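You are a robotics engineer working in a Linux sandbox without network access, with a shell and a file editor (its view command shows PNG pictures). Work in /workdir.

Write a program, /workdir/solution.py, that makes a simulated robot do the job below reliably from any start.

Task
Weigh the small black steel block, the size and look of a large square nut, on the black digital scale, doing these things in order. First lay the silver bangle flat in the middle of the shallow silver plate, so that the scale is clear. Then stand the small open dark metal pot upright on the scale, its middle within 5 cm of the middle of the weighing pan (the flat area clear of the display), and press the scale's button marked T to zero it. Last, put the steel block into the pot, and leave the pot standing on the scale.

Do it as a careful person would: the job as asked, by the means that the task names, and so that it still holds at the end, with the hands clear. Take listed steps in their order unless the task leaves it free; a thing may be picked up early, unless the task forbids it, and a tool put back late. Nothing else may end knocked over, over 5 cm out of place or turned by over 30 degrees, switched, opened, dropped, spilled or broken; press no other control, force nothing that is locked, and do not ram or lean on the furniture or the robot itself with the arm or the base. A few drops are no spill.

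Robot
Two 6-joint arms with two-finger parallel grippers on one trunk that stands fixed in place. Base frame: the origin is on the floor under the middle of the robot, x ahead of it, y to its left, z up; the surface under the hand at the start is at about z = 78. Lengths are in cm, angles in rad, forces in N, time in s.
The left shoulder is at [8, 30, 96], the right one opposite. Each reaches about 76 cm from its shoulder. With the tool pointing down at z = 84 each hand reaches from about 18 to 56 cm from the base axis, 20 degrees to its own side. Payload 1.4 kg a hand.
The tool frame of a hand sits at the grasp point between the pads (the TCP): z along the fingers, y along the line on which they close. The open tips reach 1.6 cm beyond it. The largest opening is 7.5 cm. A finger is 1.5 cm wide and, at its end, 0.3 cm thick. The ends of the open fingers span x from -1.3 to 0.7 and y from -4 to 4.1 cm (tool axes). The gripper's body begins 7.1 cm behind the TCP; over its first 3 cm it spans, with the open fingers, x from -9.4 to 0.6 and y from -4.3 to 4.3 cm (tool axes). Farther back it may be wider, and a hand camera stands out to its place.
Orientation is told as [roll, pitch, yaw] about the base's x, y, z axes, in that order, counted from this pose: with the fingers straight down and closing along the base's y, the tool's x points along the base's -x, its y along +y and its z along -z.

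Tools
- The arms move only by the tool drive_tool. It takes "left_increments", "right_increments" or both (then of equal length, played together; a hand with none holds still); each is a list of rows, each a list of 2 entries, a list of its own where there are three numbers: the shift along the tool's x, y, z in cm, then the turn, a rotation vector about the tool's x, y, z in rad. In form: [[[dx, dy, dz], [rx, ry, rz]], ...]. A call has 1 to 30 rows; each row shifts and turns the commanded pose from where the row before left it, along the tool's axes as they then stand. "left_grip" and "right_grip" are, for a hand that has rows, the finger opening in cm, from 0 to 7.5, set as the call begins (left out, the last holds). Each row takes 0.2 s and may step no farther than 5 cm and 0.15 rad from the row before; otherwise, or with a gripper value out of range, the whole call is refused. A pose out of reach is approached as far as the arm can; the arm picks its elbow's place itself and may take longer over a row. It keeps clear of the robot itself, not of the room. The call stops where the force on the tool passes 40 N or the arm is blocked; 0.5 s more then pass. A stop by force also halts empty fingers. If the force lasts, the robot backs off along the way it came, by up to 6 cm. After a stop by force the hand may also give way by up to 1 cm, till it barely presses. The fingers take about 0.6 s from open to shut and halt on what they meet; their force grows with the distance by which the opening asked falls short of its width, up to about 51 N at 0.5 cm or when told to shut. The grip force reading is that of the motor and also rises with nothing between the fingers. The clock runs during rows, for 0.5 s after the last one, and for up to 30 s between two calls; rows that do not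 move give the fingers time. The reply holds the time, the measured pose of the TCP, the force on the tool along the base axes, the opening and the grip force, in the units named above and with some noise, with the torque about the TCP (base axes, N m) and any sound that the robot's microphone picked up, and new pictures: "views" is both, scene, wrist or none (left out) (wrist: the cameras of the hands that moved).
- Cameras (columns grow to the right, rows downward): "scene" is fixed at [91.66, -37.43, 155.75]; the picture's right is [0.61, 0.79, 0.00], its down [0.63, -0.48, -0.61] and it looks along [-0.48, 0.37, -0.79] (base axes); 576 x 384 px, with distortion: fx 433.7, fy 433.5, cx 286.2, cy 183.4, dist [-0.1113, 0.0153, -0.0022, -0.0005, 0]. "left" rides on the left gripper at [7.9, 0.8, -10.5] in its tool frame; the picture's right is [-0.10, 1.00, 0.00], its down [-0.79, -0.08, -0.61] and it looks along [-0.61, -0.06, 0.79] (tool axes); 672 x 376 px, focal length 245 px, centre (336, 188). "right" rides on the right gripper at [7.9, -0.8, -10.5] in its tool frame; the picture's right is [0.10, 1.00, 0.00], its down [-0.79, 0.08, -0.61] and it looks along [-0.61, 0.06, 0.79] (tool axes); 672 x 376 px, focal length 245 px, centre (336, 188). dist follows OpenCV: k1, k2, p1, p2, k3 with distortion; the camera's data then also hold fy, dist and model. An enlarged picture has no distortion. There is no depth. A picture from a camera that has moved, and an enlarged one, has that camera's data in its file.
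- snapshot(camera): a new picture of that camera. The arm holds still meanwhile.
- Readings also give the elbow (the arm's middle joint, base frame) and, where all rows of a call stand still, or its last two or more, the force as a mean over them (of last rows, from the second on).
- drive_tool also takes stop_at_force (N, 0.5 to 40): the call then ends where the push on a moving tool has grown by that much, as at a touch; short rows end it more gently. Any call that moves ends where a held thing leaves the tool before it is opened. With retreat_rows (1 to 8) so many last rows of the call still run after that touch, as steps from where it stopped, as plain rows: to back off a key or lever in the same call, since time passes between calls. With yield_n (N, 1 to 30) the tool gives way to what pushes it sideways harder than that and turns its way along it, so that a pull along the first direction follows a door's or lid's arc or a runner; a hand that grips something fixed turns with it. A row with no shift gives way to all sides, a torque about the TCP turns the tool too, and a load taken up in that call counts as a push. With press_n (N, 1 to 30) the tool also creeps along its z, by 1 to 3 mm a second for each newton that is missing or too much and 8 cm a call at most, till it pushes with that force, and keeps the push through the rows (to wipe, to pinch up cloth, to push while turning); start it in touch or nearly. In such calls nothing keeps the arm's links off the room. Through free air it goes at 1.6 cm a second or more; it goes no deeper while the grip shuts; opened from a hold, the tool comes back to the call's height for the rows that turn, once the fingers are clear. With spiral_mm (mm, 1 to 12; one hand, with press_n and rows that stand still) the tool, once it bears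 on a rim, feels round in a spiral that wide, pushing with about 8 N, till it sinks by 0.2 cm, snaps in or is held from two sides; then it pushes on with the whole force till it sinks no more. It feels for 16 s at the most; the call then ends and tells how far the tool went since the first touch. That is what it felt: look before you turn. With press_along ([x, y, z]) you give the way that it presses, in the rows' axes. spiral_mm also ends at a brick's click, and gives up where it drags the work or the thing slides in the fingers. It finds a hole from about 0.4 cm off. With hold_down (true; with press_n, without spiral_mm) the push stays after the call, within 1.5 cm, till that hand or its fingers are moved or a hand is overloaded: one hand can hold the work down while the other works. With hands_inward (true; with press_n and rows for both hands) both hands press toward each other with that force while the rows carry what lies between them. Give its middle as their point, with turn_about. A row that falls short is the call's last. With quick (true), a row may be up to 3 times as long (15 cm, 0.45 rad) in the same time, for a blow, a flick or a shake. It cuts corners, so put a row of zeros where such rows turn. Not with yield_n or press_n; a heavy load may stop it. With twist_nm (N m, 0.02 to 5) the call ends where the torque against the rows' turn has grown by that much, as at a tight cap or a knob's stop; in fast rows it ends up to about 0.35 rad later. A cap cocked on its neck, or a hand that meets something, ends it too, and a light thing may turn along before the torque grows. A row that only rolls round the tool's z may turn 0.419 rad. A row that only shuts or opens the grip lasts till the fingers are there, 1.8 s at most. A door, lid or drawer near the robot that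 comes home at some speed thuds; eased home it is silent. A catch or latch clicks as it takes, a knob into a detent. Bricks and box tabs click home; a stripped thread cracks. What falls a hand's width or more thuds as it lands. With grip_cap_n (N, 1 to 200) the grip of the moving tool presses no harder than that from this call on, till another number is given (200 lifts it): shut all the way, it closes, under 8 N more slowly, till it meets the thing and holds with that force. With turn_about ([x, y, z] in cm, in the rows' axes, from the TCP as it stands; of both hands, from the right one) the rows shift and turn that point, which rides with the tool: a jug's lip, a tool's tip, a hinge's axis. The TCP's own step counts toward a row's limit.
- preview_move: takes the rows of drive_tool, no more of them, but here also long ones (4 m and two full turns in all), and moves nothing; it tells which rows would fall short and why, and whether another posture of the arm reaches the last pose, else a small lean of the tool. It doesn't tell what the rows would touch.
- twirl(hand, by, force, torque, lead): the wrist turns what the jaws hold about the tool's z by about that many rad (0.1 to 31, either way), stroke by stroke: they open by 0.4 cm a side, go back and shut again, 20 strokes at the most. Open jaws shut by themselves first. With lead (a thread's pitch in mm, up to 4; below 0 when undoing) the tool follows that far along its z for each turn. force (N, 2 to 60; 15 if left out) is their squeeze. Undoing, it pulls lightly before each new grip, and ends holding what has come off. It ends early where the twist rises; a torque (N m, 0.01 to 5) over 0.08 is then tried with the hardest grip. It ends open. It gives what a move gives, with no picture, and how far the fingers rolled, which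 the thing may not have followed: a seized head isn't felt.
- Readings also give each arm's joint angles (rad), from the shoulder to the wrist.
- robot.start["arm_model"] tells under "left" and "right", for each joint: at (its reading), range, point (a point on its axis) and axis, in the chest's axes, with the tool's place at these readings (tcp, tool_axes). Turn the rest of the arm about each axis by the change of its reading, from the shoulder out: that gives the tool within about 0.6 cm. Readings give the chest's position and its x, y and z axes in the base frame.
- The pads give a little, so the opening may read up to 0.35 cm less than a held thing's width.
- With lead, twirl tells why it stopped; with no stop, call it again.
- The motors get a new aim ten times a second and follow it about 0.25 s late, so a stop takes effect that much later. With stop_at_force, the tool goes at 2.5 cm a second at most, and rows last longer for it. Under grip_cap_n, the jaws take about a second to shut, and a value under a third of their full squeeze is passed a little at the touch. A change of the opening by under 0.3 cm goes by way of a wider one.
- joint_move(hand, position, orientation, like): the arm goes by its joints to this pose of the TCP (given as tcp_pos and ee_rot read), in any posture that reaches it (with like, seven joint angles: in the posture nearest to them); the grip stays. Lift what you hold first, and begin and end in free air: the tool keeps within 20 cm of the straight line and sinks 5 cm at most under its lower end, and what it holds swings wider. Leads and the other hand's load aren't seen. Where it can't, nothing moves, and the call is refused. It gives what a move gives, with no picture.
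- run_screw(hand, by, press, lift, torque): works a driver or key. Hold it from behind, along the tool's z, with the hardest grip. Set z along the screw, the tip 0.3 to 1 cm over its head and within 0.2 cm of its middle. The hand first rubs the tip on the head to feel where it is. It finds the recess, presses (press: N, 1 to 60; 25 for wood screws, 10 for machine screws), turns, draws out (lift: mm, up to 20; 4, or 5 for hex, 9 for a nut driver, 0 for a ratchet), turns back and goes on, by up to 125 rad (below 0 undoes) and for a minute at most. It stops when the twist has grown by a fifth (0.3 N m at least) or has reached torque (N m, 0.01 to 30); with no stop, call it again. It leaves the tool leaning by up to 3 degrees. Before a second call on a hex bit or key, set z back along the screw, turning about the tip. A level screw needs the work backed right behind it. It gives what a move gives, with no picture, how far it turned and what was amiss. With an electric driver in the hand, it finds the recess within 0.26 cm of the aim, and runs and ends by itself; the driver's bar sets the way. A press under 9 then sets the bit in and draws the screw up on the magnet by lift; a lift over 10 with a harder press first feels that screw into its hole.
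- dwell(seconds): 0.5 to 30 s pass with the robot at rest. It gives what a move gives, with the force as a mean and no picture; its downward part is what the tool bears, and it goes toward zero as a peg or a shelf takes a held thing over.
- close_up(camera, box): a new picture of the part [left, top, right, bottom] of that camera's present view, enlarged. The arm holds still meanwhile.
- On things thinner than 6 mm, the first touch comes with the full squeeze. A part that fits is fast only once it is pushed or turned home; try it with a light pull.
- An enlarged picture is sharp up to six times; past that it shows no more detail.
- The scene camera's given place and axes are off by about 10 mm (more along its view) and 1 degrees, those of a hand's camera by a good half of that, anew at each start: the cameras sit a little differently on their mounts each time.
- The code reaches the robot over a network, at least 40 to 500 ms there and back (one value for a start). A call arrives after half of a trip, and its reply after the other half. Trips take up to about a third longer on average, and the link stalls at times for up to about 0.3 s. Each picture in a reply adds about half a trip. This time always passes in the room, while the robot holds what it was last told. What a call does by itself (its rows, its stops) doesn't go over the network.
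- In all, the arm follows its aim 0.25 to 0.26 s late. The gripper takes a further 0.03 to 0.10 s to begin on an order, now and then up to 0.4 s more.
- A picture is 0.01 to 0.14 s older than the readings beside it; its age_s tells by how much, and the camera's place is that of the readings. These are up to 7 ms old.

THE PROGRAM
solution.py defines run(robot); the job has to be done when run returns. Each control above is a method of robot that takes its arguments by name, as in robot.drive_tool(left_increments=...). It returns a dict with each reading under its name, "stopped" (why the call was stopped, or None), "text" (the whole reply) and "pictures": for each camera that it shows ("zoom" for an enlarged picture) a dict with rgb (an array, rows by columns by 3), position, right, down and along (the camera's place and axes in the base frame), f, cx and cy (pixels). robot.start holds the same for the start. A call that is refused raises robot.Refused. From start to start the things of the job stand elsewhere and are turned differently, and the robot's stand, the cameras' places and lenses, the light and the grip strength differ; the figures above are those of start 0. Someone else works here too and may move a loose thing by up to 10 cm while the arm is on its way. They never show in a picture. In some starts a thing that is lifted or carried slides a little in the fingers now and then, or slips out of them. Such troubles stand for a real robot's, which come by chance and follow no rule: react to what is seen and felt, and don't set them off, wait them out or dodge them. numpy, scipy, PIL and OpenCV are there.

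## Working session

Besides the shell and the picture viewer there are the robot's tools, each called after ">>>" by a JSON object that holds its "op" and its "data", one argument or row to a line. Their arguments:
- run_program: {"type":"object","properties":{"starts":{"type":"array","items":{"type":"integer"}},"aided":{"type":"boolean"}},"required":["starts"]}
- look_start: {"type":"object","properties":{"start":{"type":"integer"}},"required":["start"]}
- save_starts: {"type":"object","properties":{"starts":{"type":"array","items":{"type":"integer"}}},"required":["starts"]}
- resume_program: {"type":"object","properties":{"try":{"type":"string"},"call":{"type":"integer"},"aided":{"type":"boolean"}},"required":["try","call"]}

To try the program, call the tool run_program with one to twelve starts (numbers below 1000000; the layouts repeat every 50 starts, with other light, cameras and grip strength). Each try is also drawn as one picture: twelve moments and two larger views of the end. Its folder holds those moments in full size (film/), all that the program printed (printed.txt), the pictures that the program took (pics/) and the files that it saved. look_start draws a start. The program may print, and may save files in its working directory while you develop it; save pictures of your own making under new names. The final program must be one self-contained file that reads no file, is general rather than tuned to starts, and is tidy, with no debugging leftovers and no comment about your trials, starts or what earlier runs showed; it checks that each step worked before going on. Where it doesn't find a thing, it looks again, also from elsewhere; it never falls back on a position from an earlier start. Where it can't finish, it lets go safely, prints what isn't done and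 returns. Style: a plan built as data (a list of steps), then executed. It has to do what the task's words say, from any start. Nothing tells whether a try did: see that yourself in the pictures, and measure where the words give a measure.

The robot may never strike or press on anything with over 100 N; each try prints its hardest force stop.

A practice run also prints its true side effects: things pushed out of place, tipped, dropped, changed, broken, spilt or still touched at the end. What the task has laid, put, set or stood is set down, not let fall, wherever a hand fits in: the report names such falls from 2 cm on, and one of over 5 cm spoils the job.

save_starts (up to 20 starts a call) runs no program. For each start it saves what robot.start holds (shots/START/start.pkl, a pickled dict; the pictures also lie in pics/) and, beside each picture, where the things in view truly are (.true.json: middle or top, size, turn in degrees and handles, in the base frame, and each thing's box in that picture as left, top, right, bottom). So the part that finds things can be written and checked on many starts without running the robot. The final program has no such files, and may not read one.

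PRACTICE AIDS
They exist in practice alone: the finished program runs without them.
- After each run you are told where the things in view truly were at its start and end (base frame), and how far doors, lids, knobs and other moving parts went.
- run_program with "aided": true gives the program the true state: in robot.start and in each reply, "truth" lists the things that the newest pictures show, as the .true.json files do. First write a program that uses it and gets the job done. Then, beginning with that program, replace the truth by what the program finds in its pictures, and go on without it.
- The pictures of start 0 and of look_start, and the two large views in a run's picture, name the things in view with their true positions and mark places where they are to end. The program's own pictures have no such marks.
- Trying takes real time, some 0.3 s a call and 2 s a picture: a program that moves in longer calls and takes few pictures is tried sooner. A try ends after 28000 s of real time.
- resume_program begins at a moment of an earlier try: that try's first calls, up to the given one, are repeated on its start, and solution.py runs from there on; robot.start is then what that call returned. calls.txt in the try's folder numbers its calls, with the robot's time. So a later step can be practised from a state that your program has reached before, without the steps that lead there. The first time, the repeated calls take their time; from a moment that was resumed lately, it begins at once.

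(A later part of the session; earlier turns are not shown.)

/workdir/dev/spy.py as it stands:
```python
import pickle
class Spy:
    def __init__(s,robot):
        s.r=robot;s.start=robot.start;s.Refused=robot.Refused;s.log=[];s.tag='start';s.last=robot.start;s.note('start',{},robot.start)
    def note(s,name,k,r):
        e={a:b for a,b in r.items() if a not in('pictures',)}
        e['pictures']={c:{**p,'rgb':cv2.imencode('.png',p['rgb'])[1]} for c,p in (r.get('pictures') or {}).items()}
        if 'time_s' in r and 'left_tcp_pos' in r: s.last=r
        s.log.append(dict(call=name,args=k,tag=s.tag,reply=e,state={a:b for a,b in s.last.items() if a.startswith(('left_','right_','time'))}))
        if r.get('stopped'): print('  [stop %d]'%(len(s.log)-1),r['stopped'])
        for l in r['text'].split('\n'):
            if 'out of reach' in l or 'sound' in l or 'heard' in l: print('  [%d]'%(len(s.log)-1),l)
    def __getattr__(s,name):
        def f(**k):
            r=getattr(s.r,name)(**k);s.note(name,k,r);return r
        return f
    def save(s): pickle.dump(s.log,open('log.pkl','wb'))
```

```bash
cd /workdir && cat src/a_head.py src/d_job.py
```

```text
"""Weigh the steel block: bangle into the plate, pot onto the scale, tare, block into the pot.

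The fixed camera finds things roughly and judges the result of each step. The camera on the
working hand then measures them against its own fingertips. Heights are found by touch.
Lengths are in cm, angles in rad.
"""
from collections import Counter
from copy import copy
from dataclasses import dataclass, field, replace
from functools import partial
from itertools import islice, product
from typing import Callable

import cv2
import numpy as np
from scipy.spatial.transform import Rotation

# The things. Each has its own frame, with the origin under its middle.
TABLE_Z = 78.0
BENCH_MIDDLE, BENCH_RADIUS = np.array([30.0, 0.0, TABLE_Z]), 58.0    # where things are looked for
BENCH_NEAREST, BENCH_FARTHEST = 12.0, 80.0
SCALE_HALF, SCALE_CORNER, SCALE_HEIGHT = np.array([11.0, 8.5]), 2.0, 1.8
PAN_MIDDLE = np.array([1.8, 0.0, SCALE_HEIGHT])
DISPLAY_MIDDLE, DISPLAY_HALF = np.array([-8.6, 0.0, SCALE_HEIGHT]), np.array([1.22, 3.03])
BUTTON_TOP = np.array([-8.6, -5.5, SCALE_HEIGHT + 0.3])
BANGLE_RADIUS, BANGLE_WIRE = 2.95, 0.4
PLATE_RADIUS, PLATE_HEIGHT, WELL_TOP_RADIUS, WELL_RADIUS, WELL_FLOOR = 7.94, 1.5, 5.65, 4.74, 0.5
POT_RADIUS, POT_HEIGHT, POT_WALL, POT_FLOOR = 3.25, 5.45, 0.18, 0.4
BLOCK_HALF, BLOCK_ROUNDING = np.array([1.04, 0.94, 0.82]), 0.4

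# The robot.
FINGERS_DOWN = np.diag([-1.0, 1.0, -1.0])
WIDE_OPEN, FINGER_TIP = 7.5, 1.6
UPPER_ARM, FOREARM, WRIST_LINK, SHOULDER_OFFSET, FOREARM_CRANK = 26.4, 25.23, 7.41, 2.0, 0.24
JOINT_PLAY = 0.019           # how far the hand may trail its command in free air, per cm of reach
WRIST_IN_TOOL = np.array([-4.41, 0.0, -16.62])
CAMERA_IN_TOOL, CAMERA_BULK = np.array([8.5, 0.0, -11.3]), 2.6
# The hand's outermost points (tool frame), and the trunk's shelf and shoulder that they must clear.
HAND_CORNERS = np.array([[8.8, 0.0, -12.2], [0.0, 4.9, -3.0], [0.0, -4.9, -3.0], [-5.7, 4.9, -3.0],
                         [-5.7, -4.9, -3.0], [0.0, 4.0, 1.6], [0.0, -4.0, 1.6]])
SHELF_EDGE, SHOULDER_RADIUS = np.array([11.6, -9.5]), 7.3      # ahead of and above the arm's base
SIGHT_LINE = np.linspace([7.9, 0.0, -10.5], [2.5, 0.0, 2.0], 7)  # from the camera past the fingertips
# Cuts across a finger: tool z, least and greatest tool x, thickness.
FINGER_CUTS = np.array([[1.6, -0.65, 0.6, 0.25], [-0.8, -2.9, 0.65, 0.75],
                        [-4.1, -6.5, 0.7, 2.2], [-5.6, -9.4, 0.75, 2.3]])
SEEN_FINGER_CUTS = FINGER_CUTS - [0.3, 0.0, 0.0, 0.0]    # their outline ends short of the touch
FINGER_MIDLINE = np.array([0.37, 0.0, 0.93])  # halfway between a finger's two slanting edges
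UP = np.array([0.0, 0.0, 1.0])

# The pictures.
DETAIL = 11.0                                # pixels per cm in enlarged pictures
NEARBY = 4.0                                 # how far from its last place a thing is first sought
ZERO_TEXT = 1.78                             # "0 g" reaches less far from the display's middle
DARK_LEVEL = 15.0                            # grey level under which contrast counts for less


class Setback(Exception):
    """An attempt went wrong in a way that a new attempt may put right."""


class Lost(Setback):
    """A thing was looked for everywhere and not found."""


def spin(angle):
    """Rotation about the vertical."""
    return Rotation.from_rotvec(np.multiply.outer(angle, UP)).as_matrix()


def turn(rotvec):
    return Rotation.from_rotvec(rotvec).as_matrix()


def rotvec(matrix):
    return Rotation.from_matrix(matrix).as_rotvec()


def unit(v):
    return v / np.maximum(np.linalg.norm(v, axis=-1, keepdims=True), 1e-9)


def apart(a, b):
    """Horizontal distance."""
    return np.linalg.norm(np.asarray(a)[..., :2] - np.asarray(b)[..., :2], axis=-1)


@dataclass
class Pose:
    p: np.ndarray
    R: np.ndarray = field(default_factory=lambda: np.eye(3))

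    def to_world(self, points):
        return points @ self.R.T + self.p

    def to_local(self, points):
        return (points - self.p) @ self.R

    def __matmul__(self, other):
        return Pose(self.to_world(other.p), self.R @ other.R)

    @property
    def inverse(self):
        return Pose(-self.p @ self.R, self.R.T)

    def shifted(self, by):
        return Pose(self.p + by, self.R)

    def toward(self, other, part):
        return Pose(self.p + part * (other.p - self.p),
                    self.R @ turn(part * rotvec(self.R.T @ other.R)))

    @property
    def yaw(self):
        return np.arctan2(self.R[1, 0], self.R[0, 0])

    @property
    def tilt(self):
        return np.arccos(np.clip(self.R[2, 2], -1.0, 1.0))

    @property
    def lean(self):
        """The least rotation that takes the vertical to its own z."""
        return turn(self.tilt * unit(np.cross(UP, self.R[:, 2])))


# ---------------------------------------------------------------------------------------------
# Knowing where things are
# ---------------------------------------------------------------------------------------------

@dataclass
class Hold:
    """How the fingers meet a thing."""
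    opening: float           # while approaching
    tilt: float              # preferred tilt of the fingers
    pad: tuple               # the tool point that goes over the grasp
    tip_height: float        # of the fingertips over the thing's foot
    hover: float             # height over the grasp from which the last look is taken
    offcentre: float = 0.0   # of the grasp, along the closing line
    widths: tuple = ()       # range of the opening with the thing well held
    slack: float = 0.0       # how far the fingers open to let go
    body: np.ndarray = None  # points on the thing
    drift: float = 1.5       # how far from the goal it may be set down


HOLDS = {
    "bangle": Hold(2.8, 0.15, (-0.1, 0.0, 1.2), 0.0, 2.2, BANGLE_RADIUS, (0.3, 1.2), 1.3,
                   BANGLE_BODY, 0.5),
    "pot": Hold(WIDE_OPEN, 0.3, (-0.4, 0.0, 0.3), 2.0, 4.2, 0.0, (6.1, 7.0), 1.5, POT_BODY),
    "block": Hold(4.4, 0.3, (-0.1, 0.0, 1.2), 0.0, 2.8, 0.0, (1.3, 2.6), 0.45, BLOCK_BODY),
    "button": Hold(0.0, 0.1, (0.0, 0.0, FINGER_TIP), 0.0, 1.8),
}
BLOCK_GRIP_HEIGHT = 0.7      # the block is held high, so that it reaches deep into the pot
POT_REACH = 3.3              # how deep the fingers go into the pot before they near its rim
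TILTS = np.radians(np.arange(0.0, 51.0, 3.0))
HEADINGS = np.radians(np.arange(-105.0, 106.0, 7.5))
SEARCH_POSTS = np.array([[x, y, TABLE_Z] for x, y in
                         ((35, 15), (55, 20), (45, -5), (35, -25), (55, -30), (30, 35))])


def hand_offset(hold, R, side):
    """Where the TCP is, from a thing's foot, when hands with these axes meet it."""
    lowest = FINGER_TIP * -R[:, 2, 2] + 0.6 * np.abs(R[:, 2, 0])
    return (np.multiply.outer(lowest + hold.tip_height, UP) - (R @ hold.pad) * [1, 1, 0]
            + side[:, None] * hold.offcentre * R[..., 1])


class Bench:
    """The things on the bench, and the cameras and arms that find them."""

    def __init__(self, robot):
        self.robot = robot
        self.arms = [Arm(robot, side) for side in ("left", "right")]
        self.things = {}
        self.upset = {}                      # last places of things that may lean or have tumbled
        self.scene_error = np.zeros(3)       # of the fixed camera, as told by the hands' cameras
        self.scene = View(robot.start["pictures"]["scene"])

    def others(self, *names):
        return {name: pose for name, pose in self.things.items() if name not in names}

    def last_place(self, name):
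        return self.things.get(name) or self.upset.get(name)

    # Moves between the things.

    def travel(self, arm, goal):
        """Move the empty hand over all things to the goal."""
        arm.follow(route(self.things, arm.pose, goal, hand_points(arm.opening), 3.5), 3.5)

    def park(self, arm, heading=0.0, tilt=0.0):
        goal = Pose(arm.base * [1, 1, 0] + [16.0, 4.0 * arm.sign, TABLE_Z + 22.0],
                    hand_turn(np.array(heading * arm.sign), np.array(tilt)))
        if np.linalg.norm(goal.p - arm.pose.p) > 3.0 or np.abs(goal.R - arm.pose.R).max() > 0.15:
            self.travel(arm, goal)

    def viewpoint(self, arm, point, distance):
        """The cost and the pose of a hand that points at a place from this distance or more."""
        tilt, back = grid(TILTS, [distance, distance + 5.0, distance + 10.0, distance + 16.0])
        R = hand_turn(np.full_like(tilt, arm.bearing(point)), tilt)
        p = point - back[:, None] * R[..., 2]
        cost = arm.strain(p, R) + arm.crossing(point) + (tilt / 0.5) ** 2 + 0.2 * (back - distance)
        return cost.min(), Pose(p[cost.argmin()], R[cost.argmin()])

    # The fixed camera.

    def scene_view(self, point=None):
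        """A new picture of the whole scene, or an enlarged one round a point."""
        if point is None:
            view = View(self.robot.snapshot(camera="scene")["pictures"]["scene"])
        else:
            whole = np.array(self.scene.grey.shape[::-1])
            half = whole / 2 * min(self.scene.pixels_per_cm(point) / DETAIL, 1.0)
            middle = np.clip(self.scene.project(point + self.scene_error), half, whole - half)
            box = [int(edge) for edge in np.r_[middle - half, middle + half]]
            view = View(self.robot.close_up(camera="scene", box=box)["pictures"]["zoom"])
        view.eye = view.eye.shifted(-self.scene_error)
        return view

    def scene_guesses(self, name):
        """Places at which a thing may be: where it was, then what looks like it on the bench."""
        if self.last_place(name):
            yield self.last_place(name).p
        tried = []
        for rough in search(self.scene_view(), name, self.things, BENCH_MIDDLE, BENCH_RADIUS, count=8):
            fresh = all(apart(rough.pose.p, place) > 3.0 for place in tried)
            if fresh and rough.merit > 0.8 * SHAPES[name].enough:
                tried.append(rough.pose.p)
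                yield rough.pose.p

    def spot(self, name):
        """Look for a thing with the fixed camera. The scale's size also tells the camera's height."""
        doubt = Doubt(1.5) if name == "scale" else Doubt()
        upset = name in self.upset
        for guess in islice(self.scene_guesses(name), 4):
            match = best_match(self.scene_view(guess), name, self.things, guess,
                               10.0 if upset else NEARBY, doubt, upset)
            if match:
                self.things[name] = match.pose
                self.scene_error[2] += match.lift
                return True
        return False

    # The hands' cameras.

    def measure_mount(self, arm):
        """Find where the camera sits on the hand, from the sight of its own fingertips."""
        arm.grip(WIDE_OPEN)
        spots = spots_around(np.zeros(3), 2.0, FINGERS.grid, np.arange(-2.0, 2.1, FINGERS.grid))
        results = []
        for heading, tilt in ((0.0, 0.3), (0.0, 0.0), (-0.4, 0.45), (0.3, 0.45), (-0.4, 0.15)):
            self.park(arm, heading, tilt)
            view = View(arm.picture())
            view.eye = arm.read.inverse @ view.eye
            results += [(match.merit, match.apparent.inverse @ view.eye) for match in
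                        (fit(view, FINGERS, guess, 0.0, False, Doubt(5.0, FINGERS.slant))
                         for guess in scan(view, FINGERS, spots, np.zeros(len(spots), int), False, 3))]
            merit, camera = max(results, key=lambda result: result[0])
            if merit > FINGERS.enough:
                break
        arm.camera = camera

    @staticmethod
    def hand_view(arm, picture):
        """A picture from the hand, with the hand and its load hidden."""
        bodies = [finger_corners(arm.width, side, SEEN_FINGER_CUTS) for side in (-1, 1)]
        bodies.append(GRIPPER_BODY)
        if arm.load and arm.load.name != "bangle":
            bodies.append(arm.load.points)
        return View(picture, arm.pose @ arm.camera).without(*map(arm.pose.to_world, bodies))

    def measure(self, arm, picture, name, around, radius, height_doubt):
        """Find a thing in a hand's picture. Since it stands level, it also corrects the hand's pose."""
        doubt = Doubt(height_doubt, SHAPES[name].slant, arm.pose.p)
        match = best_match(self.hand_view(arm, picture), name, self.things, around, radius, doubt,
                           name in self.upset)
        if match:
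            self.things[name] = match.pose
            arm.rise -= match.lift
            arm.skew = arm.read.R.T @ turn(-match.slant) @ arm.pose.R
        return bool(match)

    def sight(self, arm, name, around=None, radius=13.0):
        """Measure a thing with the hand's camera, after the support that it was last seen on."""
        around = self.things[name].p if around is None else around
        picture, height_doubt = arm.picture(), 0.3 if name == "block" else 0.8
        for support in self.others(name).keys() & SHAPES[name].supports:
            under = self.things[support]
            if (surface_height({support: under}, around) > TABLE_Z
                    and self.measure(arm, picture, support, under.p, radius, 0.8)):
                height_doubt = 0.25
        if name == "block" and on_scale(around):
            self.measure(arm, picture, "pot", self.things["pot"].p, NEARBY, height_doubt)
        return self.measure(arm, picture, name, around, radius, height_doubt)

    def prepare(self, arm):
        """Before an arm's first work: measure its camera's mount, and level it on the scale."""
        if arm.camera is None:
            self.measure_mount(arm)
        if arm.levelled or "scale" not in self.things:
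            return
        before = self.things["scale"].p
        for distance in (11.0, 17.0):
            self.travel(arm, self.viewpoint(arm, before + SCALE_HEIGHT * UP, distance)[1])
            arm.levelled = arm.levelled or self.sight(arm, "scale")
            if arm.levelled:
                break
        else:
            raise Setback(f"the {arm.side} hand does not see the scale")
        shift = self.things["scale"].p - before
        if not self.scene_error[:2].any() and np.linalg.norm(shift) < 6.0:
            self.scene_error -= shift
            for name, pose in self.others("scale").items():
                self.things[name] = pose.shifted(shift)

    def look_over(self, name, point, distance, radius):
        """Look for a thing round a point with the hand that gets there more easily."""
        arm = min(self.arms, key=lambda arm: self.viewpoint(arm, point, distance)[0])
        self.prepare(arm)
        goal = self.viewpoint(arm, point, distance)[1]
        if not arm.can_reach(goal):
            return False
        self.travel(arm, goal)
        found = self.sight(arm, name, point, radius) or self.spot(name)
        self.park(arm)
        return found

    def locate(self, name):
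        """Find a thing with the fixed camera, or else with the hands from place to place."""
        if self.spot(name):
            return
        if self.last_place(name) and self.look_over(name, self.last_place(name).p, 11.0, 15.0):
< truncated lines 332-402 >
...d, sideways = np.arctan2(-R[:, 2, 0], -R[:, 2, 2]), R[:, 2, 1]
        cost += (((forward - hold.tilt) / 0.5) ** 2 + (sideways / 0.16) ** 2 + arm.crossing(point)
                 + arm.strain(p, R) + arm.strain(p + (hold.hover + 2.0) * UP, R)
                 + 3.0 * (arm.clearance(p, R, SIGHT_LINE) < 0.5)
                 + crowding(self.others(name), p, R, hold.opening))
        if near:
            cost += 0.5 * np.abs(R - near.R).max((1, 2)) + 0.1 * apart(p, near.p)
        return [Stance(cost[k], Pose(p[k], R[k]), tilt[k]) for k in np.argsort(cost)]

    def entries(self, arm):
        """Ways to hold the fingertips in the middle of the pot's mouth."""
        mouth = self.things["pot"].p + POT_HEIGHT * UP
        tilt, swing = grid(TILTS[3:14], HEADINGS)
        R = hand_turn(arm.bearing(mouth) + swing, tilt)
        p = mouth - FINGER_TIP * R[..., 2]
        cost = (0.3 * swing ** 2 + ((tilt - np.arcsin(FINGER_MIDLINE[0])) / 0.2) ** 2
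                + arm.crossing(mouth)
                + sum(arm.strain(p + depth * R @ FINGER_MIDLINE, R) for depth in (-4.0, 4.0)))
        return [Stance(cost[k], Pose(p[k], R[k]), tilt[k]) for k in np.argsort(cost)]

    def placings(self, arm, load, near=None):
        """Ways to leave a load at its target, the best first."""
        if load.name == "block":
            return self.entries(arm)
        return self.stances(arm, load.name, self.target(load.name), near, load)

    def grasps(self, arm, name, near=None):
        """Grasps, the best first, each counted together with the placing that it allows."""
        thing, options = self.things[name], {}
        for grasp in self.stances(arm, name, thing.p, near):
            load = Load(name, grasp.pose.inverse @ thing, grasp.tilt, thing.p)
            kind = grasp.tilt, round(load.seat.p[1])
            if kind not in options:
                options[kind] = replace(grasp, cost=grasp.cost + self.placings(arm, load)[0].cost)
        return sorted(options.values(), key=lambda grasp: grasp.cost)

    @staticmethod
    def reachable(arm, stances):
        """The first of the stances at which the robot itself says that the arm can come down."""
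        for stance in stances[:3] + stances[3:30:4]:
            if arm.can_reach(stance.pose.shifted(6.0 * UP), stance.pose):
                return stance
        raise Setback(f"the {arm.side} arm cannot get there")

    def choose_arm(self, name, options):
        """The arm with the best of the options (arm -> stances). Earlier turns count against it."""
        costs = {arm: options(arm)[0].cost + self.turns[arm, name] for arm in self.arms}
        arm, other = sorted(costs, key=costs.get)
        try:
            self.reachable(arm, options(arm))
        except Setback:
            arm = other
        self.turns[arm, name] += 1
        return arm

    # Taking and leaving.

    def approach(self, arm, name, hold, options):
        """Come to hover over a stance, looking at the thing from afar and then from close by.

        Where these looks miss it, a look from higher up tells whether it has moved or is just hidden.
        """
        self.prepare(arm)
        arm.grip(hold.opening)
        stance, close, hidden = self.reachable(arm, options(arm)), False, False
        for _ in range(8):
            if close:
                arm.steer(stance.pose.shifted(hold.hover * UP))
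            else:
                back = -5.5 * stance.pose.R[:, 2]
                self.travel(arm, stance.pose.shifted((hold.hover - 1.0) * UP + back))
            if not self.sight(arm, name) and not hidden:
                expected = self.things[name].p
                self.travel(arm, self.viewpoint(arm, expected, 16.0)[1])
                if not self.sight(arm, name, radius=20.0):
                    raise Setback(f"the {name} is not where it was")
                hidden = apart(self.things[name].p, expected) < 1.5
                stance, close = self.reachable(arm, options(arm)), False
                continue
            before, stance = stance.pose, self.reachable(arm, options(arm, stance.pose))
            settled = (apart(before.p, stance.pose.p) < 1.5
                       and np.abs(before.R - stance.pose.R).max() < 0.3)
            if close and settled:
                arm.steer(stance.pose.shifted(hold.hover * UP))
                return stance
            close = settled
        raise Setback(f"the {name} does not keep its place")

    def look_between_fingers(self, arm, name):
        self.measure(arm, arm.picture(), name, self.things[name].p, 2.0, 0.15)

    def pick(self, arm, name):
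        hold = HOLDS[name]
        grasp = self.approach(arm, name, hold, lambda arm, near=None: self.grasps(arm, name, near))
        touched = arm.feel(grasp.pose, 0.0 if hold.tip_height else 1.8)
        if arm.pose.p[2] > grasp.pose.p[2] + 1.6:
            raise Setback(f"the fingers landed on the {name}")
        if touched and not hold.tip_height:
            arm.rise += grasp.pose.p[2] - arm.pose.p[2]
        if name == "block":
            aimed_at = self.things[name].p
            arm.steer(grasp.pose.shifted(BLOCK_GRIP_HEIGHT * UP), 0.2)
            self.look_between_fingers(arm, name)
            arm.steer(grasp.pose.shifted(self.things[name].p - aimed_at + BLOCK_GRIP_HEIGHT * UP), 0.2)
        arm.grip(0.0)
        if not hold.widths[0] < arm.width < hold.widths[1]:
            arm.grip(hold.opening)
            raise Setback(f"the fingers did not close well on the {name}")
        if name != "block":
            self.look_between_fingers(arm, name)
        arm.load = Load(name, arm.pose.inverse @ self.things[name], grasp.tilt, self.things[name].p)

    def haul(self, arm, goal):
        """Carry the load low over the things to the goal, in legs that allow for the arm's sag."""
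        points = np.vstack([hand_points(arm.width), arm.load.points])
        poses = route(self.others(arm.load.name), arm.pose, goal, points, 1.6)
        arm.steer(poses[0], 0.6)
        for first in range(1, len(poses), 7):
            arm.follow(poses[first:first + 7], 2.0)
        self.check_load(arm)

    @staticmethod
    def check_load(arm):
        if arm.width < HOLDS[arm.load.name].widths[0]:
            raise Setback(f"the {arm.load.name} has slipped from the fingers")

    def bring(self, arm, support):
        """Carry the load to its target and measure the support there. Returns the placing."""
        load = arm.load
        place = self.reachable(arm, self.placings(arm, load))
        for _ in range(4):
            self.haul(arm, place.pose.shifted(2.6 * UP))
            if not self.sight(arm, support) and not self.spot(support):
                raise Setback(f"the {support} is not where it was")
            if load.name == "block" and not self.is_placed("pot", POT_LEEWAY):
                raise Setback("the pot has left the middle of the pan")
            before, place = place.pose, self.reachable(arm, self.placings(arm, load, place.pose))
            if apart(before.p, place.pose.p) < 1.5:
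                return place.pose
        raise Setback(f"the {support} does not keep its place")

    def release(self, arm, way=UP):
        """Let go, from a little farther back if the fingers are hemmed in, and draw them away."""
        self.check_load(arm)
        hold = HOLDS[arm.load.name]
        opening = min(arm.width + hold.slack, WIDE_OPEN)
        for _ in range(3):
            arm.grip(opening)
            if arm.width > opening - 0.2:
                break
            arm.grip(0.0)
            arm.back_off(way, 0.4)
        else:
            raise Setback("the fingers have no room to open")
        arm.load = None
        arm.drive([arm.aim.shifted((hold.hover + 3.0) * way)], 1.2)

    def set_down(self, arm, goal):
        """Lower the load till it rests, once more if the hand drifts on the way, and let go."""
        name, drift = arm.load.name, np.zeros(3)
        for _ in range(2):
            arm.steer(goal.shifted(2.0 * UP - drift))
            if not arm.feel(goal.shifted(-drift), 2.0):
                raise Setback(f"the {name} met no ground")
            drift = (arm.pose.p - goal.p) * [1, 1, 0]
            if np.linalg.norm(drift) < HOLDS[name].drift:
                break
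        self.things[name] = Pose(arm.pose.to_world(arm.load.seat.p))
        self.things[name].p[2] = surface_height(self.others(name), self.things[name].p)
        self.release(arm)

    def lower_into_pot(self, arm, entry):
        """Take the block as deep as the fingers fit with room to open, and let go there."""
        way = entry.R @ FINGER_MIDLINE
        arm.steer(entry.shifted(-2.0 * way))
        touched = arm.feel(entry.shifted(POT_REACH * way), 0.0, way)
        if (arm.pose.p - entry.p) @ way < 1.8:
            raise Setback("the fingers caught on the pot's rim")
        if touched:
            arm.back_off(-way, 0.4)
        self.release(arm, -way)
        self.block_is_in = True

    def clear_hand(self, arm):
        """Put back what the hand still holds, and take the hand away."""
        load = arm.load
        if load and arm.width <= 0.2:
            self.things[load.name] = Pose(arm.pose.to_world(load.seat.p) * [1, 1, 0] + TABLE_Z * UP)
        elif load:
            try:
                goal = self.reachable(arm, self.stances(arm, load.name, load.origin, load=load)).pose
                self.haul(arm, goal.shifted(2.6 * UP))
                self.set_down(arm, goal)
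            except Setback:
                if arm.width > 0.2:
                    arm.feel(Pose(arm.pose.p * [1, 1, 0] + TABLE_Z * UP), 0.0)
                    arm.grip(arm.width + HOLDS[load.name].slack)
        arm.load = None
        self.park(arm)

    def clear_hands(self):
        for arm in self.arms:
            self.clear_hand(arm)

    # The steps' actions and checks.

    def carry(self, step):
        arm = self.choose_arm(step.thing, lambda arm: self.grasps(arm, step.thing))
        self.handled = step.thing
        self.pick(arm, step.thing)
        if step.thing == "pot" and not self.block_is_in:
            self.zeroed = False
        goal = self.bring(arm, step.support)
        if step.thing == "block":
            self.lower_into_pot(arm, goal)
        else:
            self.set_down(arm, goal)
        self.handled = None
        self.upset.pop(step.thing, None)

    def press(self, step):
        def presses(arm, near=None):
            return self.stances(arm, step.thing, self.target(step.thing), near)

        arm = self.choose_arm(step.thing, presses)
        button = self.approach(arm, step.support, HOLDS[step.thing], presses).pose
        arm.heard.clear()
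        arm.feel(button, 1.5)
        if "click" not in arm.heard:
            arm.nudge(-1.4 * UP)
        arm.drive([arm.as_read(button).shifted(UP - 6.0 * button.R[:, 2])], 1.5)
        self.robot.dwell(seconds=3.0)
        for reader in (arm, None):
            self.zeroed = self.display_is_zero(reader)
            if self.zeroed is not None:
                return
            self.park(arm)
        self.zeroed = "click" in arm.heard

    def is_placed(self, name, leeway):
        return apart(self.things[name].p, self.target(name)) < leeway and self.things[name].tilt < 0.1

    def rests_on_support(self, step, leeway):
        """Where the thing seems a little off, a hand looks at it and its support from close by."""
        if not self.is_placed(step.thing, leeway) and self.is_placed(step.thing, leeway + 2.5):
            self.look_over(step.thing, self.things[step.thing].p, 11.0, NEARBY)
        return self.is_placed(step.thing, leeway)

    def is_zeroed(self, step, leeway):
        return self.zeroed

    def is_weighed(self, step, leeway):
        return self.block_is_in

    def survey(self):
        """Find all things anew. A block that the scale feels is on the pan or else in the pot."""
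        if self.handled in self.things:
            self.upset[self.handled] = self.things.pop(self.handled)
        self.handled = None
        for name in ("scale", "plate", "pot", "bangle"):
            self.locate(name)
        if self.block_is_in:
            self.things.pop("block", None)
            self.block_is_in = not self.display_is_zero()
        elif ("block" in self.upset and self.zeroed and self.is_placed("pot", POT_LEEWAY)
              and self.display_is_zero() is False):
            pan = self.target("pot")
            self.things["block"] = Pose(pan)
            self.block_is_in = not (self.spot("block") or self.look_over("block", pan, 16.0, 14.0))
            return
        if not self.block_is_in:
            self.locate("block")


# ---------------------------------------------------------------------------------------------
# The plan
# ---------------------------------------------------------------------------------------------

@dataclass(frozen=True)
class Step:
    words: str
    thing: str
    support: str
    action: Callable
    check: Callable
    aim: float = 0.0         # greatest distance from the target at which the step counts as done
    leeway: float = 0.0      # the same, once it has counted as done or was done over


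POT_LEEWAY = 4.0
ATTEMPTS, SETBACKS = 6, 18   # the most for one step, and in all

PLAN = [
    Step("lay the bangle flat in the middle of the plate", "bangle", "plate",
         Job.carry, Job.rests_on_support, 1.0, 1.8),
    Step("stand the pot on the middle of the weighing pan", "pot", "scale",
         Job.carry, Job.rests_on_support, 2.5, POT_LEEWAY),
    Step("press T to zero the scale", "button", "scale", Job.press, Job.is_zeroed),
    Step("put the steel block into the pot", "block", "pot", Job.carry, Job.is_weighed),
]


def run(robot):
    """Carry out the first step that does not hold, and look again, until all of them hold."""
    job, attempts, setbacks, done = Job(robot), Counter(), 0, []

    def holds(step):
        return step.check(job, step, step.leeway if step in done or attempts[step] > 1 else step.aim)

    while setbacks < SETBACKS:
        try:
            job.clear_hands()
            job.survey()
            done = list(filter(holds, PLAN))
            step = next((step for step in PLAN if step not in done), None)
            if step is None:
                print("Done: the block is in the pot on the zeroed scale.")
                return
            if attempts[step] >= ATTEMPTS:
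                break
            attempts[step] += 1
            print(f"Step: {step.words}")
            step.action(job, step)
        except (Setback, robot.Refused) as setback:
            print(f"Setback: {setback}")
            setbacks += SETBACKS // 3 if isinstance(setback, Lost) else 1
    try:
        job.clear_hands()
    except (Setback, robot.Refused) as setback:
        print(f"The hands are not clear: {setback}")
    print("Not done: " + "; ".join(step.words for step in PLAN if step not in done))
```

```bash
cd /workdir && cat src/c_arm.py
```

```text
# ---------------------------------------------------------------------------------------------
# Moving
# ---------------------------------------------------------------------------------------------

def hand_turn(heading, tilt):
    """Tool axes: the fingers tilted forward about their closing line, then turned to a heading."""
    return Rotation.from_euler("yz", np.stack([-tilt, heading], -1)).as_matrix() @ FINGERS_DOWN


GRIPPER_BODY = np.column_stack(grid([-9.4, 1.5], [-6.5, 6.5], [-5.6, -9.0]))


def hand_points(opening):
    """Points on the fingers and under the camera, in the tool frame."""
    depths = [1.6, 0.8, 0.0, -0.8, -2.0, -3.0, -4.1, -5.6]
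    back, front, thick = (np.interp(depths, FINGER_CUTS[::-1, 0], FINGER_CUTS[::-1, k])
                          for k in (1, 2, 3))
    fingers = [[x, side * (opening / 2 + t), z] for z, b, f, t in zip(depths, back, front, thick)
               for x in (b, (b + f) / 2, f) for side in (-1, 1)]
    camera = CAMERA_IN_TOOL + CAMERA_BULK * unit(np.array(
        [[0, 0, 1], [1, 0, 1], [1, 0, 0], [0.5, 1, 0.5], [0.5, -1, 0.5]], float))
    return np.vstack([fingers, camera])


def eased(poses, step):
    """Poses along a path, at most a step apart, closer at both ends so that the arm won't swing."""
    legs = [max(np.linalg.norm(b.p - a.p), 25 * np.linalg.norm(rotvec(a.R.T @ b.R)), 1e-6)
            for a, b in zip(poses, poses[1:])]
    ends = np.cumsum([0.0] + legs)
    done = 0.0
    while done < ends[-1]:
        done = min(done + min(step, 0.3 + 0.8 * done, 0.1 + 0.3 * (ends[-1] - done)), ends[-1])
        leg = np.searchsorted(ends, done) - 1
        yield poses[leg].toward(poses[leg + 1], (done - ends[leg]) / legs[leg])


class Arm:
    """One arm. Its pose is the reading, corrected by what its camera has seen of the level bench."""

    def __init__(self, robot, side):
        self.robot, self.side = robot, side
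        self.sign = 1.0 if side == "left" else -1.0
        model = robot.start["arm_model"][side]
        self.limits = np.array(model["range"])
        self.base = np.array(robot.start["chest position"]) + [*model["point"][0][:2], 0.0]
        self.skew = np.eye(3)        # true tool axes in the tool axes as read
        self.rise = 0.0              # true height less the height as read
        self.camera = None           # the camera in the tool frame, once measured
        self.levelled = False
        self.load = None             # the thing in the fingers
        self.heard = []
        self.take(robot.start)
        self.aim = self.read         # the commanded pose, as the robot counts it
        self.opening = WIDE_OPEN

    def take(self, reply):
        angles = reply[self.side + "_ee_rot"]
        self.read = Pose(np.array(reply[self.side + "_tcp_pos"], float),
                         Rotation.from_euler("xyz", angles).as_matrix() @ FINGERS_DOWN)
        self.width = reply[self.side + "_grip_width"]
        self.heard.append(reply.get("heard", ""))

    @property
    def pose(self):
        return Pose(self.read.p + self.rise * UP, self.read.R @ self.skew)

    def as_read(self, pose):
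        return Pose(pose.p - self.rise * UP, pose.R @ self.skew.T)

    def bearing(self, point):
        return np.arctan2(point[1] - self.base[1], point[0] - self.base[0])

    def crossing(self, point):
        """Cost of reaching across in front of the trunk."""
        return (max(-self.sign * self.bearing(point) - 0.5, 0.0) / 0.45) ** 2

    def clearance(self, p, R, points):
        """How far points of the tool frame stay from the trunk's shelf and the arm's shoulder."""
        placed = (p - self.base)[..., None, :] + points @ np.swapaxes(R, -1, -2)
        return np.minimum((placed[..., ::2] - SHELF_EDGE).max(-1),
                          apart(placed, [0, 0]) - SHOULDER_RADIUS).min(-1)

    def strain(self, p, R):
        """Cost of tool poses: 0 with room to spare, 1 near a limit or the trunk, large beyond."""
        R = R @ self.skew.T
        wrist = p + R @ WRIST_IN_TOOL - self.base
        outward = unit(wrist * [1, 1, 0])
        pitch = np.arctan2((R[..., 2] * outward).sum(-1), R[..., 2, 2]) % (2 * np.pi)
        out = (wrist * outward).sum(-1) - SHOULDER_OFFSET - WRIST_LINK * np.sin(pitch)
        up = wrist[..., 2] - WRIST_LINK * np.cos(pitch)
        span = np.hypot(out, up)
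        bend = np.arccos(np.clip((span ** 2 - UPPER_ARM ** 2 - FOREARM ** 2)
                                 / (2 * UPPER_ARM * FOREARM), -1, 1))
        shoulder = np.arctan2(out, up) - np.arctan2(FOREARM * np.sin(bend),
                                                    UPPER_ARM + FOREARM * np.cos(bend))
        elbow = bend + FOREARM_CRANK
        unrolled = np.cos(pitch)[..., None] * outward - np.sin(pitch)[..., None] * UP
        roll = np.arctan2((R[..., 1] * unrolled).sum(-1), (R[..., 0] * unrolled).sum(-1))
        room = [(UPPER_ARM + FOREARM - span) / 10.0, self.clearance(p, R, HAND_CORNERS) / 10.0]
        for joint, angle in ((1, shoulder), (3, elbow), (4, pitch - shoulder - elbow), (6, roll)):
            room.append(np.minimum(angle - self.limits[joint, 0], self.limits[joint, 1] - angle))
        room = np.min(room, axis=0)
        return np.clip(1 - room / 0.25, 0, None) ** 2 * 1.5 + 100 * np.clip(0.04 - room, 0, None)

    def rows(self, aims):
        return [[a.to_local(b.p).tolist(), rotvec(a.R.T @ b.R).tolist()]
                for a, b in zip([self.aim, *aims], aims)]

    def can_reach(self, *poses):
        rows = self.rows([self.as_read(pose) for pose in poses])
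        reply = self.robot.preview_move(**{self.side + "_increments": rows})
        return "would fall short" not in reply["text"]

    def call(self, aims, **options):
        """One call through poses as read. Raises Setback if the arm is stopped or falls short."""
        reply = self.robot.drive_tool(**{self.side + "_increments": self.rows(aims)}, **options)
        self.take(reply)
        trouble = reply["stopped"] or ("out of reach" if "out of reach" in reply["text"] else None)
        self.aim = self.read if trouble else aims[-1]
        if trouble:
            raise Setback(f"{self.side} arm: {trouble}")
        return reply

    def drive(self, aims, step):
        path = list(eased([self.aim, *aims], step))
        for first in range(0, len(path), 30):
            self.call(path[first:first + 30])

    def grip(self, opening):
        self.opening = float(np.clip(opening, 0.0, WIDE_OPEN))
        self.call([self.aim] * 4, **{self.side + "_grip": self.opening})

    def picture(self):
        return self.call([self.aim], views="wrist")["pictures"][self.side]

    def nudge(self, shift):
        self.drive([self.aim.shifted(shift)], 0.2)

    def follow(self, poses, step):
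        """Move through poses, aiming as much higher as the arm hangs under its command now."""
        sag = max(self.aim.p[2] - self.read.p[2], 0.0)
        self.drive([self.as_read(pose).shifted(sag * UP) for pose in poses], step)

    def steer(self, goal, within=0.25):
        """Move to a nearby pose in free air, adding what the soft joints lag by to their command."""
        wanted = self.as_read(goal)
        for _ in range(8):
            aim = Pose(self.aim.p + wanted.p - self.read.p, wanted.R @ self.read.R.T @ self.aim.R)
            self.drive([aim], 1.5)
            left = np.linalg.norm(wanted.p - self.read.p)
            if left < within or np.linalg.norm(self.aim.p - self.read.p) > 4.5:
                break
        if left > 1.2:
            raise Setback(f"the {self.side} arm stays short of its goal")

    def feel(self, goal, beyond, way=-UP):
        """Creep along a line to the goal and a little beyond. True if the hand met something."""
        play, push = JOINT_PLAY * max(apart(goal.p, self.base), 25.0), 0.0
        while (goal.p - self.pose.p) @ way > 0.15 - beyond:
            before, miss = self.read.p, goal.p - self.pose.p
            self.nudge(0.3 * way + (0.4 if push <= 0 else 0.0) * (miss - (miss @ way) * way))
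            push = (self.aim.p - self.read.p) @ way - play
            if push > (0.4 if (self.read.p - before) @ way < 0.15 else 0.9):
                self.nudge(-push * way)
                return True
        return False

    def back_off(self, way, distance):
        """Draw back from a touch until the hand has really moved that far."""
        start = self.read.p
        for _ in range(12):
            if (self.read.p - start) @ way < distance - 0.1:
                self.nudge(0.25 * way)


def crowding(things, p, R, opening):
    """Cost of tool poses by how far the hand would reach into things."""
    points = p[..., None, :] + hand_points(opening) @ np.swapaxes(R, -1, -2)
    return sum(weight * np.clip(surface_height(things, points, margin) - points[..., 2] - 0.15,
                                0, None).max(-1) for margin, weight in ((0.2, 4.0), (0.8, 0.7)))


def route(things, start, goal, points, clearance):
    """Poses from start to goal on which the points (tool frame) stay clear above all things."""
    count = int(np.ceil(max(apart(start.p, goal.p) / 2.0,
                            np.linalg.norm(rotvec(start.R.T @ goal.R)) / 0.11, 1)))
    poses = [start.toward(goal, k / count) for k in range(count + 1)]
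    lifts = []
    for pose in poses:
        placed = pose.to_world(points)
        lifts.append(max((surface_height(things, placed, 2.0) + clearance - placed[:, 2]).max(), 0))
    index = np.arange(count + 1)
    lifts = (np.array(lifts) - 1.5 * np.clip(np.abs(index[:, None] - index) - 1, 0, None)).max(1)
    return [pose.shifted(lift * UP) for pose, lift in zip(poses, lifts)] + [goal]
```

```bash
cd /workdir && sed -n 195,275p src/d_job.py; cat dev/build.sh; cat runs/017_start27/calls.txt | cut -c1-200
```

```text
        if not arm.can_reach(goal):
            return False
        self.travel(arm, goal)
        found = self.sight(arm, name, point, radius) or self.spot(name)
        self.park(arm)
        return found

    def locate(self, name):
        """Find a thing with the fixed camera, or else with the hands from place to place."""
        if self.spot(name):
            return
        if self.last_place(name) and self.look_over(name, self.last_place(name).p, 11.0, 15.0):
            return
        self.things.pop(name, None)
        if not any(self.look_over(name, post, 18.0, 22.0) for post in SEARCH_POSTS):
            raise Lost(f"the {name} is nowhere to be seen")

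    def display_is_zero(self, arm=None):
        """Read the display, by the hand's camera if an arm is given. None if it cannot be read."""
        scale = self.things["scale"]
        view = self.hand_view(arm, arm.picture()) if arm else self.scene_view(scale.p)
        match = best_match(view, "scale", self.things, scale.p, 4.0, Doubt(0.8, SHAPES["scale"].slant))
        return match and shows_zero(view, match.apparent)


# ---------------------------------------------------------------------------------------------
# Handling
# ---------------------------------------------------------------------------------------------

@dataclass
class Load:
    name: str
    seat: Pose               # in the tool frame
    tilt: float              # of the fingers at the grasp
    origin: np.ndarray       # where it was taken from

    @property
    def points(self):
        return self.seat.to_world(HOLDS[self.name].body)


@dataclass
class Stance:
    cost: float
    pose: Pose
    tilt: float


class Job(Bench):
    def __init__(self, robot):
        super().__init__(robot)
        self.zeroed = False
        self.block_is_in = False
        self.handled = None                  # the thing of a carry that has not come to its end
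        self.turns = Counter()               # how often each arm has been sent for each thing

    def target(self, name):
        """The point at which a thing is to end, or at which the button is pressed."""
        support, point = {"bangle": ("plate", WELL_FLOOR * UP), "pot": ("scale", PAN_MIDDLE),
                          "button": ("scale", BUTTON_TOP), "block": ("pot", POT_FLOOR * UP)}[name]
        return self.things[support].to_world(point)

    # Choosing poses.

    def stances(self, arm, name, point, near=None, load=None):
        """Ways to meet a thing at a point, or to leave a load there, the best first."""
        hold = HOLDS[name]
        sides = (-1.0, 1.0) if hold.offcentre and not load else (1.0,)
        if name == "block" and not load:
            side, tilt, quarter, askew = grid(sides, TILTS, np.arange(4), [-0.2, 0.0, 0.2])
            heading = self.things[name].yaw + quarter * np.pi / 2 + askew
            swing = (heading - arm.bearing(point) + np.pi) % (2 * np.pi) - np.pi
            cost = 0.3 * swing ** 2 + 0.4 * (quarter % 2) + 5.0 * np.abs(askew)
        else:
            side, tilt, swing = grid(sides, [load.tilt] if load else TILTS, HEADINGS)
            cost = 0.3 * swing ** 2
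        R = hand_turn(arm.bearing(point) + swing, tilt)
        if load:
            p = point - R @ load.seat.p
        else:
            lean = self.things.get(name, Pose(point)).lean
#!/bin/bash
# build.sh dev|final
cd /workdir
python3 - "$1" <<'P'
import sys,glob
parts=[open(f).read().strip('\n') for f in sorted(glob.glob('src/*.py'))]
s='\n\n\n'.join(parts)+'\n'
if sys.argv[1]!='final':
    s+='\n'+''.join(open('dev/'+f).read() for f in ['quiet.py','spy.py']+([sys.argv[1]+'.py'] if sys.argv[1]!='dev' else [])+['trace.py'])
open('solution.py','w').write(s)
compile(s,'solution.py','exec')
P
1 4.0 s drive_tool
2 8.4 s drive_tool
3 8.6 s snapshot
4 13.8 s close_up
5 15.4 s snapshot
6 16.6 s close_up
7 17.2 s snapshot
8 19.8 s close_up
9 20.4 s snapshot
10 22.8 s close_up
11 23.4 s snapshot
12 31.1 s close_up
13 32.5 s preview_move
14 34.1 s drive_tool
15 37.3 s drive_tool
16 38.3 s drive_tool
17 44.0 s drive_tool
18 45.0 s drive_tool
19 48.1 s drive_tool
20 48.6 s preview_move
21 51.8 s drive_tool
22 52.8 s drive_tool
23 54.6 s preview_move
24 57.4 s drive_tool
25 59.0 s drive_tool
26 60.0 s drive_tool
27 62.0 s preview_move
28 63.2 s drive_tool
29 64.4 s drive_tool
30 65.6 s drive_tool
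31 66.8 s drive_tool
32 68.0 s drive_tool
33 69.2 s drive_tool
34 70.4 s drive_tool
35 71.5 s drive_tool
36 72.7 s drive_tool
37 73.9 s drive_tool
38 75.2 s drive_tool
39 76.6 s drive_tool
40 78.4 s drive_tool
41 79.4 s drive_tool
42 80.0 s preview_move
43 82.0 s drive_tool
44 84.0 s drive_tool
45 85.6 s drive_tool
46 89.4 s drive_tool
47 92.6 s drive_tool
48 93.6 s drive_tool
49 95.8 s preview_move
50 97.8 s drive_tool
51 99.6 s drive_tool
52 100.8 s drive_tool
53 102.0 s drive_tool
54 103.2 s drive_tool
55 104.4 s drive_tool
56 105.6 s drive_tool
57 106.8 s drive_tool
58 107.9 s drive_tool
59 109.1 s drive_tool
60 110.3 s drive_tool
61 111.7 s drive_tool
62 113.5 s drive_tool
63 116.3 s drive_tool
64 121.7 s drive_tool
65 122.0 s close_up
66 123.0 s close_up
67 123.6 s close_up
68 124.2 s close_up
69 124.7 s close_up
70 125.6 s preview_move
71 127.2 s drive_tool
72 130.4 s drive_tool
73 131.4 s drive_tool
74 137.6 s drive_tool
75 138.6 s drive_tool
76 141.3 s drive_tool
77 141.7 s preview_move
78 145.9 s drive_tool
79 146.9 s drive_tool
80 148.9 s preview_move
81 152.3 s drive_tool
82 153.3 s drive_tool
83 154.7 s preview_move
84 157.7 s drive_tool
85 159.2 s drive_tool
86 160.2 s drive_tool
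87 161.7 s preview_move
88 162.9 s drive_tool
89 164.1 s drive_tool
90 165.3 s drive_tool
91 166.4 s drive_tool
92 167.6 s drive_tool
93 168.8 s drive_tool
94 170.0 s drive_tool
95 171.2 s drive_tool
96 172.4 s drive_tool
97 173.6 s drive_tool
98 174.8 s drive_tool
99 176.0 s drive_tool
100 177.2 s drive_tool
101 178.3 s drive_tool
102 179.5 s drive_tool
103 180.7 s drive_tool
104 182.5 s drive_tool
105 183.5 s drive_tool
106 184.1 s preview_move
107 186.1 s drive_tool
108 188.1 s drive_tool
109 190.1 s drive_tool
110 191.7 s drive_tool
111 195.5 s drive_tool
112 199.3 s drive_tool
113 202.6 s drive_tool
114 203.5 s drive_tool
115 205.2 s preview_move
116 207.2 s drive_tool
117 208.8 s drive_tool
118 210.6 s drive_tool
119 211.9 s drive_tool
120 213.3 s drive_tool
121 214.5 s drive_tool
122 215.7 s drive_tool
123 216.9 s drive_tool
124 218.1 s drive_tool
125 219.3 s drive_tool
126 220.5 s drive_tool
127 221.7 s drive_tool
128 222.9 s drive_tool
129 224.1 s drive_tool
130 225.2 s drive_tool
131 226.4 s drive_tool
132 227.6 s drive_tool
133 228.9 s drive_tool
134 230.1 s drive_tool
135 231.3 s drive_tool
136 232.7 s drive_tool
137 234.1 s drive_tool
138 235.5 s drive_tool
139 236.9 s drive_tool
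140 238.3 s drive_tool
141 239.7 s drive_tool
142 240.9 s drive_tool
143 242.2 s drive_tool
144 244.1 s drive_tool
145 244.4 s preview_move
146 246.4 s drive_tool
147 248.8 s drive_tool
148 250.3 s drive_tool
149 254.2 s drive_tool
150 257.9 s drive_tool
151 261.1 s drive_tool
152 262.9 s drive_tool
153 264.6 s drive_tool
154 265.8 s drive_tool
155 267.1 s drive_tool
156 268.3 s drive_tool
157 269.5 s drive_tool
158 270.7 s drive_tool
159 271.9 s drive_tool
160 273.1 s drive_tool
161 274.3 s drive_tool
162 275.5 s drive_tool
163 276.7 s drive_tool
164 277.9 s drive_tool
165 279.1 s drive_tool
166 280.3 s drive_tool
167 281.5 s drive_tool
168 282.7 s drive_tool
169 283.9 s drive_tool
170 285.0 s drive_tool
171 286.2 s drive_tool
172 287.4 s drive_tool
173 288.6 s drive_tool
174 289.8 s drive_tool
175 291.0 s drive_tool
176 292.2 s drive_tool
177 293.4 s drive_tool
178 294.6 s drive_tool
179 295.9 s drive_tool
180 297.5 s drive_tool
181 302.9 s drive_tool
182 303.2 s close_up
183 304.4 s close_up
184 305.0 s close_up
185 309.0 s snapshot
186 311.1 s close_up
187 314.3 s close_up
188 314.8 s close_up
189 315.5 s preview_move
190 317.5 s drive_tool
191 317.8 s preview_move
192 323.2 s drive_tool
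193 324.2 s drive_tool
194 325.4 s preview_move
195 328.4 s drive_tool
196 329.6 s drive_tool
197 330.6 s drive_tool
198 331.6 s preview_move
199 332.8 s drive_tool
200 334.2 s drive_tool
201 335.6 s drive_tool
202 337.0 s drive_tool
203 338.2 s drive_tool
204 339.4 s drive_tool
205 340.6 s drive_tool
206 341.8 s drive_tool
207 342.9 s drive_tool
208 344.1 s drive_tool
209 345.3 s drive_tool
210 346.5 s drive_tool
211 347.7 s drive_tool
212 348.9 s drive_tool
213 350.1 s drive_tool
214 351.3 s drive_tool
215 352.4 s drive_tool
216 353.6 s drive_tool
217 354.8 s drive_tool
218 356.0 s drive_tool
219 357.2 s drive_tool
220 358.4 s drive_tool
221 359.8 s drive_tool
222 363.0 s drive_tool
223 366.8 s dwell
224 367.7 s drive_tool
225 374.0 s drive_tool
226 374.3 s close_up
227 375.2 s close_up
228 375.7 s close_up
229 378.3 s close_up
230 378.8 s close_up
231 379.5 s preview_move
232 381.3 s drive_tool
233 381.6 s preview_move
234 386.0 s drive_tool
235 387.0 s drive_tool
236 388.1 s preview_move
237 390.9 s drive_tool
238 391.9 s drive_tool
239 393.1 s preview_move
240 394.4 s drive_tool
241 395.6 s drive_tool
242 396.8 s drive_tool
243 398.0 s drive_tool
244 399.2 s drive_tool
245 400.4 s drive_tool
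246 401.6 s drive_tool
247 402.8 s drive_tool
248 404.0 s drive_tool
249 405.2 s drive_tool
250 406.4 s drive_tool
251 407.5 s drive_tool
252 408.9 s drive_tool
253 410.5 s drive_tool
254 412.1 s drive_tool
255 413.5 s drive_tool
256 414.7 s drive_tool
257 415.6 s drive_tool
258 417.1 s drive_tool
259 418.4 s drive_tool
260 420.2 s drive_tool
261 420.5 s preview_move
262 422.5 s drive_tool
263 424.1 s drive_tool
264 427.9 s drive_tool
265 431.7 s drive_tool
266 434.5 s drive_tool
267 435.5 s drive_tool
268 444.9 s preview_move
269 446.9 s drive_tool
270 448.9 s drive_tool
271 450.1 s drive_tool
272 451.3 s drive_tool
273 452.5 s drive_tool
274 453.7 s drive_tool
275 454.9 s drive_tool
276 456.1 s drive_tool
277 457.3 s drive_tool
278 458.5 s drive_tool
279 459.6 s drive_tool
280 460.8 s drive_tool
281 462.1 s drive_tool
282 463.2 s drive_tool
283 464.4 s drive_tool
284 465.6 s drive_tool
285 466.8 s drive_tool
286 468.0 s drive_tool
287 469.2 s drive_tool
288 470.4 s drive_tool
289 471.6 s drive_tool
290 472.8 s drive_tool
291 473.9 s drive_tool
292 475.1 s drive_tool
293 476.3 s drive_tool
294 477.5 s drive_tool
295 478.7 s drive_tool
296 479.9 s drive_tool
297 481.1 s drive_tool
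298 482.7 s drive_tool
299 483.9 s drive_tool
300 485.0 s drive_tool
301 486.2 s drive_tool
302 487.4 s drive_tool
303 488.6 s drive_tool
304 489.8 s drive_tool
305 491.0 s drive_tool
306 492.2 s drive_tool
307 493.4 s drive_tool
308 495.1 s drive_tool
309 498.1 s drive_tool
310 503.9 s drive_tool
311 504.2 s close_up
312 505.1 s close_up
313 505.6 s close_up
314 508.3 s close_up
315 508.9 s close_up
```

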